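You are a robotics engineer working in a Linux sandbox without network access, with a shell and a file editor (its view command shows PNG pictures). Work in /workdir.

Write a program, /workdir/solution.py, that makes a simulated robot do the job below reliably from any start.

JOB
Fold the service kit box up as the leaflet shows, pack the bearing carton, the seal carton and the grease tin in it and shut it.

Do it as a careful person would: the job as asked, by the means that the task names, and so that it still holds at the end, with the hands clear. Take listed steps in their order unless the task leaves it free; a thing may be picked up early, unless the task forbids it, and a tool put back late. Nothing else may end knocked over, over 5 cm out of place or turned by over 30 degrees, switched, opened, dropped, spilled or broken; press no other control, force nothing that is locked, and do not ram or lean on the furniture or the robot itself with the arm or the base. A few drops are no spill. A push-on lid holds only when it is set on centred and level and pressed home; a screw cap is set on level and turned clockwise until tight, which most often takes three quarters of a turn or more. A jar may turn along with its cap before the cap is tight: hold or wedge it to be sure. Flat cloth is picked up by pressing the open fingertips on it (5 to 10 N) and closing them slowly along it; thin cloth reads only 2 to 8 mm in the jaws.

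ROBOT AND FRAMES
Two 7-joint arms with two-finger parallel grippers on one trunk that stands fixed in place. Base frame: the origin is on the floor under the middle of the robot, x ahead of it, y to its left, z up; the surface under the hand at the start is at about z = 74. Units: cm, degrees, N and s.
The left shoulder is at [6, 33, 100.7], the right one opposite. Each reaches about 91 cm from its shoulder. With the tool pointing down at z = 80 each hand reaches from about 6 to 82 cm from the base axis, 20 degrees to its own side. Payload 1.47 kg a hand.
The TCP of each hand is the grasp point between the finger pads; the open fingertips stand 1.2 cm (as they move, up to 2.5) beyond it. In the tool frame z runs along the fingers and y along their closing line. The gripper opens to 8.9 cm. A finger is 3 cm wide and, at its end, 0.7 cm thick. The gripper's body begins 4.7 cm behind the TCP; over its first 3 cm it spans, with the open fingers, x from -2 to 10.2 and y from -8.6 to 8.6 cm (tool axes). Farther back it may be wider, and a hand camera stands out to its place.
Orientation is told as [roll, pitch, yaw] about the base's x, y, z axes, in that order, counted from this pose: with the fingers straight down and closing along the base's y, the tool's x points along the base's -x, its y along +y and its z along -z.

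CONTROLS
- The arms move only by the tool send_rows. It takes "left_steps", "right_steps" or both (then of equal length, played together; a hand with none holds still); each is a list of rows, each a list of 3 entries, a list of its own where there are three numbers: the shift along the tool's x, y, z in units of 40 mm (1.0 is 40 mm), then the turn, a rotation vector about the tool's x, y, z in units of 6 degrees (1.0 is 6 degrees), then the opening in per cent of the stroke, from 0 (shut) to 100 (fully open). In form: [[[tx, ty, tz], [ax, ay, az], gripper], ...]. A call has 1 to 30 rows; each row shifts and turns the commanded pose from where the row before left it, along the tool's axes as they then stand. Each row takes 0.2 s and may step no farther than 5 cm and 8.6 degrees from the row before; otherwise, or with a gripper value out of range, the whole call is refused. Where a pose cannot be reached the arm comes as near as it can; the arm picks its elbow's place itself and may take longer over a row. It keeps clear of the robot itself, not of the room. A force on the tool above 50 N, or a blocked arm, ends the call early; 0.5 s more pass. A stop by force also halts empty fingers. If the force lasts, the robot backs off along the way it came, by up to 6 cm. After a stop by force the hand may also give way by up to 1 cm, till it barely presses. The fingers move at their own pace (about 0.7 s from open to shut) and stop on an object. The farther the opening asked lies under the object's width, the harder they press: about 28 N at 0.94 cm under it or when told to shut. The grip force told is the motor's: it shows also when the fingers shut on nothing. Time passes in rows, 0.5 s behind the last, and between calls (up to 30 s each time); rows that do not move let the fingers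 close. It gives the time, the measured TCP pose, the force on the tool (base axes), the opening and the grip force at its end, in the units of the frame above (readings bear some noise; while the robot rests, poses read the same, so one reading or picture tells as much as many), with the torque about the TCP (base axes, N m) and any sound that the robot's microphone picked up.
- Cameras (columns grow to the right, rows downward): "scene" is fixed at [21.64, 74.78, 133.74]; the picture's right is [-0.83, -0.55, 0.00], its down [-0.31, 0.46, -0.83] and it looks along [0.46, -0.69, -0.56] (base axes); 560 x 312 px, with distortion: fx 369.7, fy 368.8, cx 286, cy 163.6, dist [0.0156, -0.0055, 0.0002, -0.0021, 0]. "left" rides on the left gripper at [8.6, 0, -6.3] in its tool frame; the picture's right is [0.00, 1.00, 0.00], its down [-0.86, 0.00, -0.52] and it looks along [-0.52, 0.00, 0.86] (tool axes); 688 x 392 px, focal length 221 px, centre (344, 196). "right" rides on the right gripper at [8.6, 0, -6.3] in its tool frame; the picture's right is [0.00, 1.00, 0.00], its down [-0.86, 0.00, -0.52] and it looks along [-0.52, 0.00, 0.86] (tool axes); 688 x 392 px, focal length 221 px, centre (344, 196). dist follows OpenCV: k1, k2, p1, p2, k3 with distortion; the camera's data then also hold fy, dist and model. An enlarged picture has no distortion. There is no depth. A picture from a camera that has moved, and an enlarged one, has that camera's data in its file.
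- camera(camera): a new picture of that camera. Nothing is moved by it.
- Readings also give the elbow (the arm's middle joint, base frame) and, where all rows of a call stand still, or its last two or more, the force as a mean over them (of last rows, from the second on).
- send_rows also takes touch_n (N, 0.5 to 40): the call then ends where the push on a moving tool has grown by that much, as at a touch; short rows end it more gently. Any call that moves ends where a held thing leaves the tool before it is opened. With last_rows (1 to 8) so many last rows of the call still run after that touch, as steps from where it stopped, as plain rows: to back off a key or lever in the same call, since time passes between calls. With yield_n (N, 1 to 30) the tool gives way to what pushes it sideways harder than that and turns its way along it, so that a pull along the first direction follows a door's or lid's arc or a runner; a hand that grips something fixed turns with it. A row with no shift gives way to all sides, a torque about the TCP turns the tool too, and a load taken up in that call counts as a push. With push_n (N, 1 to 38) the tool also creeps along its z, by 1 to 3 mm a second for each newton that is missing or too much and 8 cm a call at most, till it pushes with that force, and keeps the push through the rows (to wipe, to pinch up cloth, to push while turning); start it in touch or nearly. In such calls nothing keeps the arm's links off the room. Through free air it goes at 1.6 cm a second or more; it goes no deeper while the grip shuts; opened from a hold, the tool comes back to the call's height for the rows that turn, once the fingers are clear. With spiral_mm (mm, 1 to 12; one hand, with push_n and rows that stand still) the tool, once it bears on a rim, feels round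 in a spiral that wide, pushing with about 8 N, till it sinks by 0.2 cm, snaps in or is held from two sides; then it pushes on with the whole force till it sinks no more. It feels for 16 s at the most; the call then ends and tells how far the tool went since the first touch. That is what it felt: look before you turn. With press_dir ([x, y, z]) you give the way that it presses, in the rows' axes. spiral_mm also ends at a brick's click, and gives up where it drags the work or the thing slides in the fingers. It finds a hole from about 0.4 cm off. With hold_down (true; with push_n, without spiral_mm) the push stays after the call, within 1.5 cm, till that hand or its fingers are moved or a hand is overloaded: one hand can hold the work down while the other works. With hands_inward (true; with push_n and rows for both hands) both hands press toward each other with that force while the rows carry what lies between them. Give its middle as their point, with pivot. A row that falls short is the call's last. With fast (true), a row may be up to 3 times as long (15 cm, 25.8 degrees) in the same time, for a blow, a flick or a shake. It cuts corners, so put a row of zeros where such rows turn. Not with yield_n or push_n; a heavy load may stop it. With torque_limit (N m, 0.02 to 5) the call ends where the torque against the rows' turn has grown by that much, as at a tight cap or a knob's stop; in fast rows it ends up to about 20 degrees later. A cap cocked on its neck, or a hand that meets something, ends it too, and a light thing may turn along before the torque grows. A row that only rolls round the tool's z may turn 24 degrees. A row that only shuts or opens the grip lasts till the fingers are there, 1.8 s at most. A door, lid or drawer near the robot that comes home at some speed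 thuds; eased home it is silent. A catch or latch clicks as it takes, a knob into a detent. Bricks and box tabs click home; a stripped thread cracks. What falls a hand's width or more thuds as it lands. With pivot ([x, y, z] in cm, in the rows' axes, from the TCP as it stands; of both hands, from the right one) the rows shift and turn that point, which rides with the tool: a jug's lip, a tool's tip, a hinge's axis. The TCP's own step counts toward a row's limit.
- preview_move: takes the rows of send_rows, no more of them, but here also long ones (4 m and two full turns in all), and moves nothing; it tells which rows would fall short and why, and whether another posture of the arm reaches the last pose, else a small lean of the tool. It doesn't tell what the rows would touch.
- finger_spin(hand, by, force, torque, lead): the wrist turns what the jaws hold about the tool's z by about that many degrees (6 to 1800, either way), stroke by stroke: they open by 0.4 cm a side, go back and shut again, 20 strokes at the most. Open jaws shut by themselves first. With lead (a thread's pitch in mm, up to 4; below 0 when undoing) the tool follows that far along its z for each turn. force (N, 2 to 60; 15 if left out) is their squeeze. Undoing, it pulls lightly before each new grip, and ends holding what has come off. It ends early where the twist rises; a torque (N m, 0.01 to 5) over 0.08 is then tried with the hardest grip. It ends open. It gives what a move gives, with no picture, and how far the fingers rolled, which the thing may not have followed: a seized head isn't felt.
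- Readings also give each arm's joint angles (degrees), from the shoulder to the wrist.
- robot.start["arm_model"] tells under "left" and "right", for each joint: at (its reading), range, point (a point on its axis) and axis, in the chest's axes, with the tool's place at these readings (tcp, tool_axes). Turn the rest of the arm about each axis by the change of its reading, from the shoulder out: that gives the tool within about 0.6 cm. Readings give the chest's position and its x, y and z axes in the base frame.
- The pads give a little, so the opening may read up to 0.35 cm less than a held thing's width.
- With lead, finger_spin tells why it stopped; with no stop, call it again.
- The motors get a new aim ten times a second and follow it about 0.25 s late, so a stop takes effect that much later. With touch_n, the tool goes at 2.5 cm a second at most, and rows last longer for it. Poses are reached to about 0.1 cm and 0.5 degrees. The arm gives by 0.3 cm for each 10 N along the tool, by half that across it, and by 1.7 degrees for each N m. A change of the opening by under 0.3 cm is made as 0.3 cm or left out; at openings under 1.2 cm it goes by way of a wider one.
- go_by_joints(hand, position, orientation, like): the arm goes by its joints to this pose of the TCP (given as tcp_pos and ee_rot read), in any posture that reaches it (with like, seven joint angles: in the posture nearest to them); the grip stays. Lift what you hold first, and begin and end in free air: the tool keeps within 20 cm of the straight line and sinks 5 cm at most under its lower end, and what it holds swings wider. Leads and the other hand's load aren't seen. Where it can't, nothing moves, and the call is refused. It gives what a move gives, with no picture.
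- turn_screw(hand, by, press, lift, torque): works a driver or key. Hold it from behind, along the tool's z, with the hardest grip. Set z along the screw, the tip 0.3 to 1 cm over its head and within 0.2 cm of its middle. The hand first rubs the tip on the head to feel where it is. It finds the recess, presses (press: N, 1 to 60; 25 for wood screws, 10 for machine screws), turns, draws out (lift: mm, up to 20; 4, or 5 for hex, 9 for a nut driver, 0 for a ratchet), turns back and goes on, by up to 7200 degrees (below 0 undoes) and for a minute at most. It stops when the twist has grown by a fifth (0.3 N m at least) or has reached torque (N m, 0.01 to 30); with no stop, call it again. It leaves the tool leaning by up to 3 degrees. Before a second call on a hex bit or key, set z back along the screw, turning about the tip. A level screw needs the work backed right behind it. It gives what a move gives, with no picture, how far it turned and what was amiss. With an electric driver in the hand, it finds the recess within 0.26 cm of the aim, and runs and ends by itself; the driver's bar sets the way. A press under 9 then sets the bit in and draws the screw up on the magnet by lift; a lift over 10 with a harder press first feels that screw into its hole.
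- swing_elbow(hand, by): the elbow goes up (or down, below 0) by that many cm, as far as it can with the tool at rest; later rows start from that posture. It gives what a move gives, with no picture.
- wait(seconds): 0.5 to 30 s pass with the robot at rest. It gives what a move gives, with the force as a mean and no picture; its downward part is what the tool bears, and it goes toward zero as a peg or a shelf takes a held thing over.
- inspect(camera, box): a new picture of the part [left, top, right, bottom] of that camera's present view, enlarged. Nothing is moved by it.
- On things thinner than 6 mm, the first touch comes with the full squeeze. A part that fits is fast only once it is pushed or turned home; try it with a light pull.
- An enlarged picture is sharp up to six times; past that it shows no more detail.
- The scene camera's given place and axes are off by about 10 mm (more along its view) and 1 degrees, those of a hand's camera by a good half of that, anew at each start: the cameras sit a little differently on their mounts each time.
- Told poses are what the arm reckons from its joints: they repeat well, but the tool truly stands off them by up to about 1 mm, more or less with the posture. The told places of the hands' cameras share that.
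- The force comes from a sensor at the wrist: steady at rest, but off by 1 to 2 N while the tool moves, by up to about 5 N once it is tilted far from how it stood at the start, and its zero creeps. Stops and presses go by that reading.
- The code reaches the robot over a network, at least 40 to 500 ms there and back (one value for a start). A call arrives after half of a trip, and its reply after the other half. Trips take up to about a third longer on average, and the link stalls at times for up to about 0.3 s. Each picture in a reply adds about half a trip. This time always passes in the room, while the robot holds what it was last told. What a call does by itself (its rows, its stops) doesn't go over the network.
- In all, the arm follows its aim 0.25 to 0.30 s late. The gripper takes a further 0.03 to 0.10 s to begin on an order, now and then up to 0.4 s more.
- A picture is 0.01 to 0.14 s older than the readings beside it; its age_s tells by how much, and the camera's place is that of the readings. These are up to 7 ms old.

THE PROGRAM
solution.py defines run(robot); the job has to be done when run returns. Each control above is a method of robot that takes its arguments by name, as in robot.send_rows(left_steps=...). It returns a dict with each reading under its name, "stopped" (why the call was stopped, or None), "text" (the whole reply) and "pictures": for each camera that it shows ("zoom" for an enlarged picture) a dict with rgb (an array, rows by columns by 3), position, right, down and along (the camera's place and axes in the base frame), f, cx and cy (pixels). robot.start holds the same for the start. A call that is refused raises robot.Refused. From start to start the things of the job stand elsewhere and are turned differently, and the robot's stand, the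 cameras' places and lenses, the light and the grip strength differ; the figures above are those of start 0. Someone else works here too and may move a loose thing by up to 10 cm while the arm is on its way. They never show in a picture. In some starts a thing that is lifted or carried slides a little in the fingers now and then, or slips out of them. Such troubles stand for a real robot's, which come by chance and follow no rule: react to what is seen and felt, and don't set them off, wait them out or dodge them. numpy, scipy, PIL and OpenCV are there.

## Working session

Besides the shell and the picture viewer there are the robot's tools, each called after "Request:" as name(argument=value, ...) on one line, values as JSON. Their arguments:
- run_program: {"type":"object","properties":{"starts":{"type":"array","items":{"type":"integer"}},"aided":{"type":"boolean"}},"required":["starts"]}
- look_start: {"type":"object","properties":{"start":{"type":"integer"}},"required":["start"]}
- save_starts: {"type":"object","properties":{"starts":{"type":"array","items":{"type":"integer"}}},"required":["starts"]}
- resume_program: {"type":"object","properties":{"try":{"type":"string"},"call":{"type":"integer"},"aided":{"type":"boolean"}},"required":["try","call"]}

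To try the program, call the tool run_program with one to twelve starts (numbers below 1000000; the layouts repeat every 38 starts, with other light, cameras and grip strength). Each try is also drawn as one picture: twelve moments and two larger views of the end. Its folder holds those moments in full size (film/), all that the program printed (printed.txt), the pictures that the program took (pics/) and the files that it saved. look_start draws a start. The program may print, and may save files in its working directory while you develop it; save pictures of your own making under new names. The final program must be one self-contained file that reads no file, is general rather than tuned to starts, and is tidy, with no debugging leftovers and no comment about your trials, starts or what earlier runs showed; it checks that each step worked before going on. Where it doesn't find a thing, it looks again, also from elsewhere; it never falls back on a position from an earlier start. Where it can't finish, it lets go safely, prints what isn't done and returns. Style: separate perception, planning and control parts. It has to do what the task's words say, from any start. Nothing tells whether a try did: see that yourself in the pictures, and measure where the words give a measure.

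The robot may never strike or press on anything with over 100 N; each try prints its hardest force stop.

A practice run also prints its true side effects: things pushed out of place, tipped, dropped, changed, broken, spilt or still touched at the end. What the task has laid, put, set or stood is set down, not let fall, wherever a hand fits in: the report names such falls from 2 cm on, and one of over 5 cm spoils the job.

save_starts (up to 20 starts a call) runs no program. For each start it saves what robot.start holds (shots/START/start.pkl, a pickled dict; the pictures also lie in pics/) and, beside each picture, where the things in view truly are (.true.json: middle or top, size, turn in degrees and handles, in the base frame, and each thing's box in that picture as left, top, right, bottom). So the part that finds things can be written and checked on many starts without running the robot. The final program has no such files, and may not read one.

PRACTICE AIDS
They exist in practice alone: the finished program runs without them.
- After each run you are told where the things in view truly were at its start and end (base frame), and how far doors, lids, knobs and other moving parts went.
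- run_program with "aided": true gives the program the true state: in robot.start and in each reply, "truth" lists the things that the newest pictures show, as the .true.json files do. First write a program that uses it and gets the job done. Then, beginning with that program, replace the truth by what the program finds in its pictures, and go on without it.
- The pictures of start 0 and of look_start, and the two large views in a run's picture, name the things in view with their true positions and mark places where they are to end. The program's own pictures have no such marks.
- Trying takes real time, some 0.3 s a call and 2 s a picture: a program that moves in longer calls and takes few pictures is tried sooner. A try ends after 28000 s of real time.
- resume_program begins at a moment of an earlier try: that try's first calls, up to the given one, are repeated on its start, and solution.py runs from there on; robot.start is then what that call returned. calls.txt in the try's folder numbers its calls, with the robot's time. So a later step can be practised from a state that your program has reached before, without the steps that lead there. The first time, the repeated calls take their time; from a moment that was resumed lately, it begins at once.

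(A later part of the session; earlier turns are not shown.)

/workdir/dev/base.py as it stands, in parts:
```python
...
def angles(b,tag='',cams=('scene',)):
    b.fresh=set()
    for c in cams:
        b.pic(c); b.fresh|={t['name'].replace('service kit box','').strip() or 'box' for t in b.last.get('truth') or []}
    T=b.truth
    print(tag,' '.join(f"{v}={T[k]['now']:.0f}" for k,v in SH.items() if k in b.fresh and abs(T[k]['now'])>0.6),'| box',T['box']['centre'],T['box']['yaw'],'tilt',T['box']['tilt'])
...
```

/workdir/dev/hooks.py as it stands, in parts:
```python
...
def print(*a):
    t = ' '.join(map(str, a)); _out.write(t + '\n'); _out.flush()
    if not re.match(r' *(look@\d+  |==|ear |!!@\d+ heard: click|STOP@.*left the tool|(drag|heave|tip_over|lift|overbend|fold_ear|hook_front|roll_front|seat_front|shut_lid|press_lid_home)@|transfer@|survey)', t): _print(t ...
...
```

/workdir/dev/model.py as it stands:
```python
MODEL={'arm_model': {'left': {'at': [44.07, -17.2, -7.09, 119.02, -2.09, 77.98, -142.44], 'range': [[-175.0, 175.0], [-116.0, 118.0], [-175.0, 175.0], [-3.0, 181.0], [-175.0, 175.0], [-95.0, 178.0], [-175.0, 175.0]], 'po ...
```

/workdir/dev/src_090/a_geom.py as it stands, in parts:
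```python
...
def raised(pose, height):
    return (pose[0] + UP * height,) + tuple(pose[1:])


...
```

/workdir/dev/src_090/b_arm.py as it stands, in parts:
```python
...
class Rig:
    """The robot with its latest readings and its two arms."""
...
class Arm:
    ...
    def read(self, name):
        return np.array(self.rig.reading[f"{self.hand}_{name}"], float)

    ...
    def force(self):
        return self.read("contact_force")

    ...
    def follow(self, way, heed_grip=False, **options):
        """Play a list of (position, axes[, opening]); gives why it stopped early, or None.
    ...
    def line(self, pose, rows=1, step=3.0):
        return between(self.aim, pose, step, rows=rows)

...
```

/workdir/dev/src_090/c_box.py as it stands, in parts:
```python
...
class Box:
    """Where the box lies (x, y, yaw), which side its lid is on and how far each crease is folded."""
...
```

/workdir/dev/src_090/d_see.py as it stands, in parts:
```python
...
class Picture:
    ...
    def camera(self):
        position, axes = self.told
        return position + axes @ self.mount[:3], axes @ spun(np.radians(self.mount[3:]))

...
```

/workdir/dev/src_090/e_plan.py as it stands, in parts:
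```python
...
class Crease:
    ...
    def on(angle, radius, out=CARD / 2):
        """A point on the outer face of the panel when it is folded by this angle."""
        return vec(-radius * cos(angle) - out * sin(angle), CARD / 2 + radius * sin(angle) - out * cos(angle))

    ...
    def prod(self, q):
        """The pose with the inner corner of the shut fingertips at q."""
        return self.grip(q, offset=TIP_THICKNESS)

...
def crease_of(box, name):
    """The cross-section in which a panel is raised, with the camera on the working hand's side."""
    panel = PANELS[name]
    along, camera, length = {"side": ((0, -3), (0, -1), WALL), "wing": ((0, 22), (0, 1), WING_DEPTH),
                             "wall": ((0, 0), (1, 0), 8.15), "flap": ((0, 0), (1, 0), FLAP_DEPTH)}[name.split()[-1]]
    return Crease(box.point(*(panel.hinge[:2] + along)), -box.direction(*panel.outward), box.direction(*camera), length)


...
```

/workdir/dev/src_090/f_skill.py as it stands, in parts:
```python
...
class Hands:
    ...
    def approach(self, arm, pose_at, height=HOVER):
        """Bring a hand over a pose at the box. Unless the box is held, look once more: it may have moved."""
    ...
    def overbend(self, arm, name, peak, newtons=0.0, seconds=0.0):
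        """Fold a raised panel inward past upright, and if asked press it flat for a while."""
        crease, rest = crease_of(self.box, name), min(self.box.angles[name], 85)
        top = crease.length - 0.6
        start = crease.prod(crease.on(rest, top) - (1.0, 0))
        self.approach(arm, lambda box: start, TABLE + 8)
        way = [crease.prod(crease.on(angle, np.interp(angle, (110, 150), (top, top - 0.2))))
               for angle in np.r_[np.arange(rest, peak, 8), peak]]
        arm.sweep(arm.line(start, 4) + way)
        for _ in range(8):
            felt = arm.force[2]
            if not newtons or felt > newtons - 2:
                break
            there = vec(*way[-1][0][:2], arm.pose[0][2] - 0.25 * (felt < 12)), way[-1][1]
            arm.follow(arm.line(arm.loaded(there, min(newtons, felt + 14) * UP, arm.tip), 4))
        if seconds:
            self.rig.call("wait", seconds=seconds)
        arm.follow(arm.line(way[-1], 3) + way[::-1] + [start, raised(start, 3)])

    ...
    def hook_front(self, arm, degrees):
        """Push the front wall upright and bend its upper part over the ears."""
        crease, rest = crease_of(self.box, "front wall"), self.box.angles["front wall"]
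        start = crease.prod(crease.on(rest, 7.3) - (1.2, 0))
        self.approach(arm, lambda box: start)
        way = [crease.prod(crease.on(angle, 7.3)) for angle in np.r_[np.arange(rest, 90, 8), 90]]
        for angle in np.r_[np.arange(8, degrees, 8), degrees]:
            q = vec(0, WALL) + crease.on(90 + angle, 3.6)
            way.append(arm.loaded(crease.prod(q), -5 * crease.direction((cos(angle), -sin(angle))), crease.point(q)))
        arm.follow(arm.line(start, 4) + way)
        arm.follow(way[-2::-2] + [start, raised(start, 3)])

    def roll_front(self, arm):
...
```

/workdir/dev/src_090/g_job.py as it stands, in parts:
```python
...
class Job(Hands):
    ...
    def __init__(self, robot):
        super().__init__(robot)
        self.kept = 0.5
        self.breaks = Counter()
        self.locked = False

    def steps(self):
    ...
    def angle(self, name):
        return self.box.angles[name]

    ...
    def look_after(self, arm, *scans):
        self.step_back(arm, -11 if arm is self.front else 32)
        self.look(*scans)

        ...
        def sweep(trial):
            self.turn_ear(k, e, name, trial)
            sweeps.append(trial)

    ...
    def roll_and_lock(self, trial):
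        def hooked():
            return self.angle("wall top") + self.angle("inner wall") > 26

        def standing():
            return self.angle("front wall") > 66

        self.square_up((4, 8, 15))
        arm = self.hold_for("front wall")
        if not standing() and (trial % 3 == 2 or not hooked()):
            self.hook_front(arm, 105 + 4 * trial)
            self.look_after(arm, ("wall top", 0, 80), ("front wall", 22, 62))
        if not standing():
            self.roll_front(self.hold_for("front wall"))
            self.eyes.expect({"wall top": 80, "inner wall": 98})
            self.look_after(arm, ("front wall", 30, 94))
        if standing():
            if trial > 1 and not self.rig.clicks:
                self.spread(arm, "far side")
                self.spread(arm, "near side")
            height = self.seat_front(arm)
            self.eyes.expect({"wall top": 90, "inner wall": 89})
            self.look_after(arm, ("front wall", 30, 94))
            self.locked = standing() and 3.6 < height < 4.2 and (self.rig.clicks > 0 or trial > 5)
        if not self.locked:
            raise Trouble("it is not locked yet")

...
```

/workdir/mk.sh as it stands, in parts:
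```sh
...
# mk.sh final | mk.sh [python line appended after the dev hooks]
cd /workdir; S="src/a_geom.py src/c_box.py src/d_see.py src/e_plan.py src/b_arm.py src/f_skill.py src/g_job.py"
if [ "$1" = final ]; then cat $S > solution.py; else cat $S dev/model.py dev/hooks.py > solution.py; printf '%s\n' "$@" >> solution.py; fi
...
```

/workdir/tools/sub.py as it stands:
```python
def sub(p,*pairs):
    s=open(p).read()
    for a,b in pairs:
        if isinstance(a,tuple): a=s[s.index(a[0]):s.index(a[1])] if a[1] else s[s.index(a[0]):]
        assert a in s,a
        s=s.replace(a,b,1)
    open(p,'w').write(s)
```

```bash
cd /workdir; cat > dev/probe_hook.py <<'E'

def run(robot):
    robot.start.update({k: v for k, v in MODEL.items() if k not in robot.start})
    rig = Rig(robot); arm = rig.arms['left']
    for new, delta in ((1, 0.8), (1, 0.0), (1, -0.7), (1, 0.4), (1, -0.35), (0, 0.0)):
        box = Box((52.2, 5.9 - delta, 0.8), -1)
        crease = crease_of(box, "front wall")
        if new:
            way = [crease.prod(crease.on(angle, crease.length) - (0, depth)) for angle, depth in np.linspace((30, 1.3), (90, 0.85), 9)]
            start = crease.prod(crease.on(30, crease.length) - (2.0, 1.3))
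        else:
            way = [crease.prod(crease.on(angle, 7.3)) for angle in np.r_[np.arange(42, 90, 8), 90]]
            start = crease.prod(crease.on(42, 7.3) - (1.2, 0))
        way = way[:-2]
        arm.follow(arm.line(raised(start, 5)) + [raised(start, 2.5), start])
        out = []
        for pose in way:
            stopped = arm.follow([pose])
            T = {t['name'][16:]: t for t in robot.camera(camera='left').get('truth') or [] if 'box' in t['name']} if pose is way[-1] or pose is way[2] else None
            out.append(f"{np.linalg.norm(arm.force):.0f}" + (f"({T['front wall']['now']:.0f},{T['wall top']['now']:.0f},y{T['']['centre'][1]})" if T else ''))
            if stopped: out.append('STOP'); break
        print(new, delta, *out)
        arm.follow(way[::-1] + [start, raised(start, 5)])
E
cat src/a_geom.py src/c_box.py src/d_see.py src/e_plan.py src/b_arm.py dev/model.py dev/probe_hook.py > solution.py
```

```text
(no output)
```

Request:
resume_program(try="090_start127", call=311, aided=true)

```text
start 127: the program ran to its end; ended at 599 s after 64 calls; force stops 0; side effects: kit box is still touched; picture: runs/095_start127/film.png
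truly, at the start (base frame, cm): service kit box middle [52.0, 4.1, 74.1], turned -160.0 degrees; bearing carton middle [74.5, -26.9, 74.8], turned -159.0 degrees; service kit box inside top [52.1, 3.9, 74.3], turned -160.0 degrees; seal carton middle [54.2, -39.5, 74.8], turned 130.0 degrees; grease tin middle [67.9, 38.0, 74.9], turned -82.0 degrees; service kit box lid flap middle [62.1, -22.9, 74.1], turned to 0.0 degrees (shut 90.0, open 0.0); service kit box right lid wing middle [49.5, -18.1, 74.1], turned to 0.0 degrees (shut 90.0, open 0.0); service kit box inner wall middle [47.0, 17.7, 74.1], turned to 0.0 degrees (shut 90.0, open 0.0); service kit box wall top middle [47.7, 15.6, 74.1], turned to 0.0 degrees (shut 90.0, open 0.0); service kit box lid middle [58.9, -14.3, 74.1], turned to 0.0 degrees (shut 90.0, open 0.0); service kit box front wall middle [48.5, 13.5, 74.1], turned to -0.0 degrees (shut 90.0, open 0.0); service kit box left front ear middle [58.8, 17.4, 74.1], turned to 0.0 degrees (shut 90.0, open 0.0); service kit box right front ear middle [38.1, 9.7, 74.1], turned to 0.0 degrees (shut 90.0, open 0.0); service kit box left lid wing middle [68.5, -11.1, 74.1], turned to 0.0 degrees (shut 90.0, open 0.0); service kit box right back ear middle [45.2, -9.2, 74.1], turned to 0.0 degrees (shut 90.0, open 0.0); service kit box back wall middle [55.5, -5.4, 74.1], turned to -0.0 degrees (shut 90.0, open 0.0)
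truly, at the end (base frame, cm): service kit box middle [52.2, 5.9, 74.1], turned -179.0 degrees; bearing carton middle [74.5, -26.9, 74.8], turned -159.0 degrees; service kit box inside top [52.2, 5.7, 74.3], turned -179.0 degrees; seal carton middle [54.2, -39.5, 74.8], turned 130.0 degrees; grease tin middle [67.9, 38.0, 74.9], turned -82.0 degrees; service kit box back wall middle [52.3, -4.2, 74.1], turned to 0.0 degrees (shut 90.0, open 0.0); service kit box inner wall middle [52.1, 18.7, 78.5], turned to 1.4 degrees (shut 90.0, open 0.0); service kit box right back ear middle [45.2, -2.3, 76.1], turned to 81.1 degrees (shut 90.0, open 0.0); service kit box left back ear middle [59.4, -2.2, 76.1], turned to 80.4 degrees (shut 90.0, open 0.0); service kit box right side middle [43.0, 5.8, 76.1], turned to 88.0 degrees (shut 90.0, open 0.0); service kit box left side middle [61.4, 6.0, 76.1], turned to 87.3 degrees (shut 90.0, open 0.0); service kit box wall top middle [52.1, 17.1, 77.0], turned to 1.4 degrees (shut 90.0, open 0.0); service kit box front wall middle [52.1, 15.5, 75.5], turned to 42.8 degrees (shut 90.0, open 0.0); service kit box right front ear middle [45.2, 13.9, 76.1], turned to 84.2 degrees (shut 90.0, open 0.0); service kit box left front ear middle [59.0, 14.1, 76.1], turned to 83.4 degrees (shut 90.0, open 0.0); service kit box lid middle [52.4, -13.7, 74.1], turned to -0.0 degrees (shut 90.0, open 0.0)
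truly, parts that move: service kit box lid flap turns from 90 (shut) to 0 (open) degrees: 0 at the start, 0 to 0 on the way, 0 at the end; service kit box right lid wing turns from 90 (shut) to 0 (open) degrees: 0 at the start, 0 to 0 on the way, 0 at the end; service kit box inner wall turns from 90 (shut) to 0 (open) degrees: 0 at the start, 0 to 3.5 on the way, 1.4 at the end; service kit box wall top turns from 90 (shut) to 0 (open) degrees: 0 at the start, 0 to 4.4 on the way, 1.4 at the end; service kit box lid turns from 90 (shut) to 0 (open) degrees: 0 at the start, 0 to 0 on the way, -0 at the end; service kit box front wall turns from 90 (shut) to 0 (open) degrees: -0 at the start, -0 to 82.9 on the way, 42.8 at the end; service kit box left front ear turns from 90 (shut) to 0 (open) degrees: 0 at the start, 0 to 88.8 on the way, 83.4 at the end; service kit box right front ear turns from 90 (shut) to 0 (open) degrees: 0 at the start, 0 to 88.9 on the way, 84.2 at the end
1 0.8 2 1 1(58,2,y5.9) 1 1 1 1(83,4,y5.9)
1 0.0 1 1 0(51,1,y5.9) 0 1 1 1(77,4,y5.9)
1 -0.7 0 0 1(44,1,y5.9) 1 1 1 1(73,3,y5.9)
1 0.4 0 1 0(54,1,y5.9) 0 1 1 1(80,4,y5.9)
1 -0.35 0 0 0(47,1,y5.9) 1 0 1 1(75,3,y5.9)
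0 0.0 1 0 1(65,2,y5.9) 1 1(78,4,y5.9)
```

```bash
cd /workdir; python - <<'E'
import glob,re,numpy as np
out=[]
for d in sorted(glob.glob('runs/0[5-9]*_start*')):
    try: dev=open(d+'/dev.txt').read(); log=open(d+'/log.txt').read()
    except: continue
    E={int(e.split()[0]):e.split('\n') for e in re.split(r'\n(?=\d)',log) if e.strip()}
    for m in re.finditer(r'^hook_front@(\d+) (\d+).*\n((?:.*\n){0,2})',dev,re.M):
        L=E.get(int(m.group(1))-1)
        if not L: continue
        l=L[1 if "'left'" in L[0] else 2]; F=eval(re.search(r'F=(\[.*?\])',l).group(1))
        wt=re.search(r'WT=(\S+)',m.group(3))
        out.append(f"{F[2]:.0f}{'' if m.group(2)=='105' else '*'}{'S' if 'stopped' in L[0] else ''}:{wt.group(1) if wt else '-'}")
print(len(out),' '.join(out))
E
grep -h "STOP@" runs/08[3-9]*/dev.txt runs/07*/dev.txt | grep -v "left the tool" | wc -l
python - <<'E'
import glob,re,collections
c=collections.Counter()
for d in sorted(glob.glob('/workdir/runs/0[78]*_start*')):
    try: L=open(d+'/dev.txt').read().split('\n')
    except: continue
    for i,l in enumerate(L):
        if 'STOP@' in l and 'left the tool' not in l:
            nxt=next((x for x in L[i+1:] if re.match(r'\w+@|[a-z ]+:',x) and not x.startswith('look')),'')
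            print(d.split('/')[-1],re.sub(r'stopped in |the force on the tool passed its limit','',l.strip())[:44],'->',nxt[:26])
E
```

```text
86 7:37/40 6:44/37 11:37/35 7:40/42 8:42/42 9:34/38 7:52/49 7:42/41 6:40/40 6:30/37 5:46/43 12:45/27 6:30/36 7:44/43 7:32/37 7:36/37 7:29/37 6:30/36 7:40/42 7:38/41 7:46/49 7:38/37 8:29/37 7:36/37 8:29/38 7:31/37 7:34/37 7:36/37 7:34/37 7:49/49 8:42/37 8:43/41 6:0/36 7:41/38 7:31/37 7:37/41 8:34/37 6:38/43 7:37/41 7:28/37 8:48/49 7:33/38 7:0/37 8:35/38 6:0/37 0*:30/56 7:46/49 7:35/38 6:37/37 7:36/37 5:24/37 7:33/41 -0*:46/38 0*:77/42 7:36/37 7:28/38 0*:81/51 6:42/40 7:32/37 6:52/49 7:34/37 -0*:55/49 0*:20/50 7:31/42 7:24/37 7:35/37 6:40/41 7:41/37 0*:49/50 7:33/37 7:47/48 8:30/37 9:39/38 8:33/38 6:42/42 7:34/37 9:34/38 8:31/37 8:34/37 7:35/38 7:34/38 7:29/37 8:0/37 8:35/38 9:38/38 7:25/37
12
071_start98 STOP@429 row 20 (left hand):  at 50 N (the r -> tip_over@432 FL 43  | FL=1
075_start90 STOP@411 row 3 (right hand):  at 50 N (the r -> tip_over@414 FL 43  | FL=1
075_start92 STOP@467 row 17 (right hand):  at 50 N (the  -> tip_over@470 FL 43  | FL=1
075_start94 STOP@663 row 2 (right hand):  at 50 N (the r -> shut_lid@670  | fS=89 nS=9
075_start96 STOP@416 row 13 (left hand):  at 50 N (the r -> tip_over@419 FL 43  | FL=7
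075_start96 STOP@507 row 18 (left hand):  at 50 N (the r -> tip_over@510 FL 43  | FL=1
087_start100 STOP@402 row 19 (left hand):  at 50 N (the r -> tip_over@405 FL 43  | FL=1
087_start110 STOP@443 row 20 (right hand):  at 50 N (the  -> tip_over@446 FL 43  | FL=1
087_start112 STOP@427 row 18 (left hand):  at 50 N (the r -> tip_over@430 FL 43  | FL=1
087_start80 STOP@427 row 20 (right hand):  at 50 N (the  -> tip_over@430 FL 43  | FL=1
087_start97 STOP@381 row 3 (left hand):  at 50 N (the re -> locking the front wall: th
087_start97 STOP@487 row 20 (left hand):  at 50 N (the r -> tip_over@490 FL 43  | FL=1
```

```bash
cd /workdir; python - <<'E'
exec(open('tools/sub.py').read())
sub('src/f_skill.py',
('''        """Push the front wall upright and bend its upper part over the ears."""
        crease, rest = crease_of(self.box, "front wall"), self.box.angles["front wall"]
        start = crease.prod(crease.on(rest, 7.3) - (1.2, 0))
        self.approach(arm, lambda box: start)
        way = [crease.prod(crease.on(angle, 7.3)) for angle in np.r_[np.arange(rest, 90, 8), 90]]
''','''        """Push the front wall upright and bend its upper part over the ears; tells whether the bend was felt.

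        The finger rises along the arc of the wall's edge: pushed level, that edge jams under the finger's back."""
        crease = crease_of(self.box, "front wall")
        arc = [crease.on(angle, crease.length) - (0, depth) for angle, depth in np.linspace((30, 1.3), (90, 0.85), 9)]
        start = crease.prod(arc[0] - (2.0, 0))
        self.approach(arm, lambda box: start)
        way = [crease.prod(q) for q in arc]
'''),
('''        arm.follow(arm.line(start, 4) + way)
        arm.follow(way[-2::-2] + [start, raised(start, 3)])
''','''        arm.sweep(arm.line(start, 4) + way)
        felt = arm.force[2]
        arm.follow(way[-2::-2] + [start, raised(start, 5)])
        return felt > 3
'''))
sub('src/g_job.py',
('''        self.locked = False
''','''        self.hooked = self.locked = False
'''),
('''        def hooked():
            return self.angle("wall top") + self.angle("inner wall") > 26

''','''        """The wall top's crease has to give first: rolled without that, the wall bends at the wrong crease."""
'''),
('''        if not standing() and (trial % 3 == 2 or not hooked()):
            self.hook_front(arm, 105 + 4 * trial)
            self.look_after(arm, ("wall top", 0, 80), ("front wall", 22, 62))
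        if not standing():
''','''        if not standing() and (trial % 3 == 2 or not self.hooked):
            self.hooked = self.hook_front(arm, 105 + 4 * trial) or trial > 1
            self.look_after(arm, ("wall top", 24 if self.hooked else 0, 80), ("front wall", 22, 62))
        if self.hooked and not standing():
'''))
E
./mk.sh; grep -n "def roll_and_lock" -A32 src/g_job.py
```

```text
208:    def roll_and_lock(self, trial):
209-        """The wall top's crease has to give first: rolled without that, the wall bends at the wrong crease."""
210-        def standing():
211-            return self.angle("front wall") > 66
212-
213-        self.square_up((4, 8, 15))
214-        arm = self.hold_for("front wall")
215-        if not standing() and (trial % 3 == 2 or not self.hooked):
216-            self.hooked = self.hook_front(arm, 105 + 4 * trial) or trial > 1
217-            self.look_after(arm, ("wall top", 24 if self.hooked else 0, 80), ("front wall", 22, 62))
218-        if self.hooked and not standing():
219-            self.roll_front(self.hold_for("front wall"))
220-            self.eyes.expect({"wall top": 80, "inner wall": 98})
221-            self.look_after(arm, ("front wall", 30, 94))
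222-        if standing():
223-            if trial > 1 and not self.rig.clicks:
224-                self.spread(arm, "far side")
225-                self.spread(arm, "near side")
226-            height = self.seat_front(arm)
227-            self.eyes.expect({"wall top": 90, "inner wall": 89})
228-            self.look_after(arm, ("front wall", 30, 94))
229-            self.locked = standing() and 3.6 < height < 4.2 and (self.rig.clicks > 0 or trial > 5)
230-        if not self.locked:
231-            raise Trouble("it is not locked yet")
232-
233-    def fold_lid_parts(self):
234-        self.stand_back()
235-        self.look()
236-        self.square_up()
237-        for name in ("near wing", "far wing", "flap"):
238-            self.until(lambda: self.loose(name), lambda _: self.break_crease(name), 4, f"breaking the {name}", [(name, -2, 42)])
239-        for name in ("near wing", "far wing"):
240-            self.stand_up(name)
```

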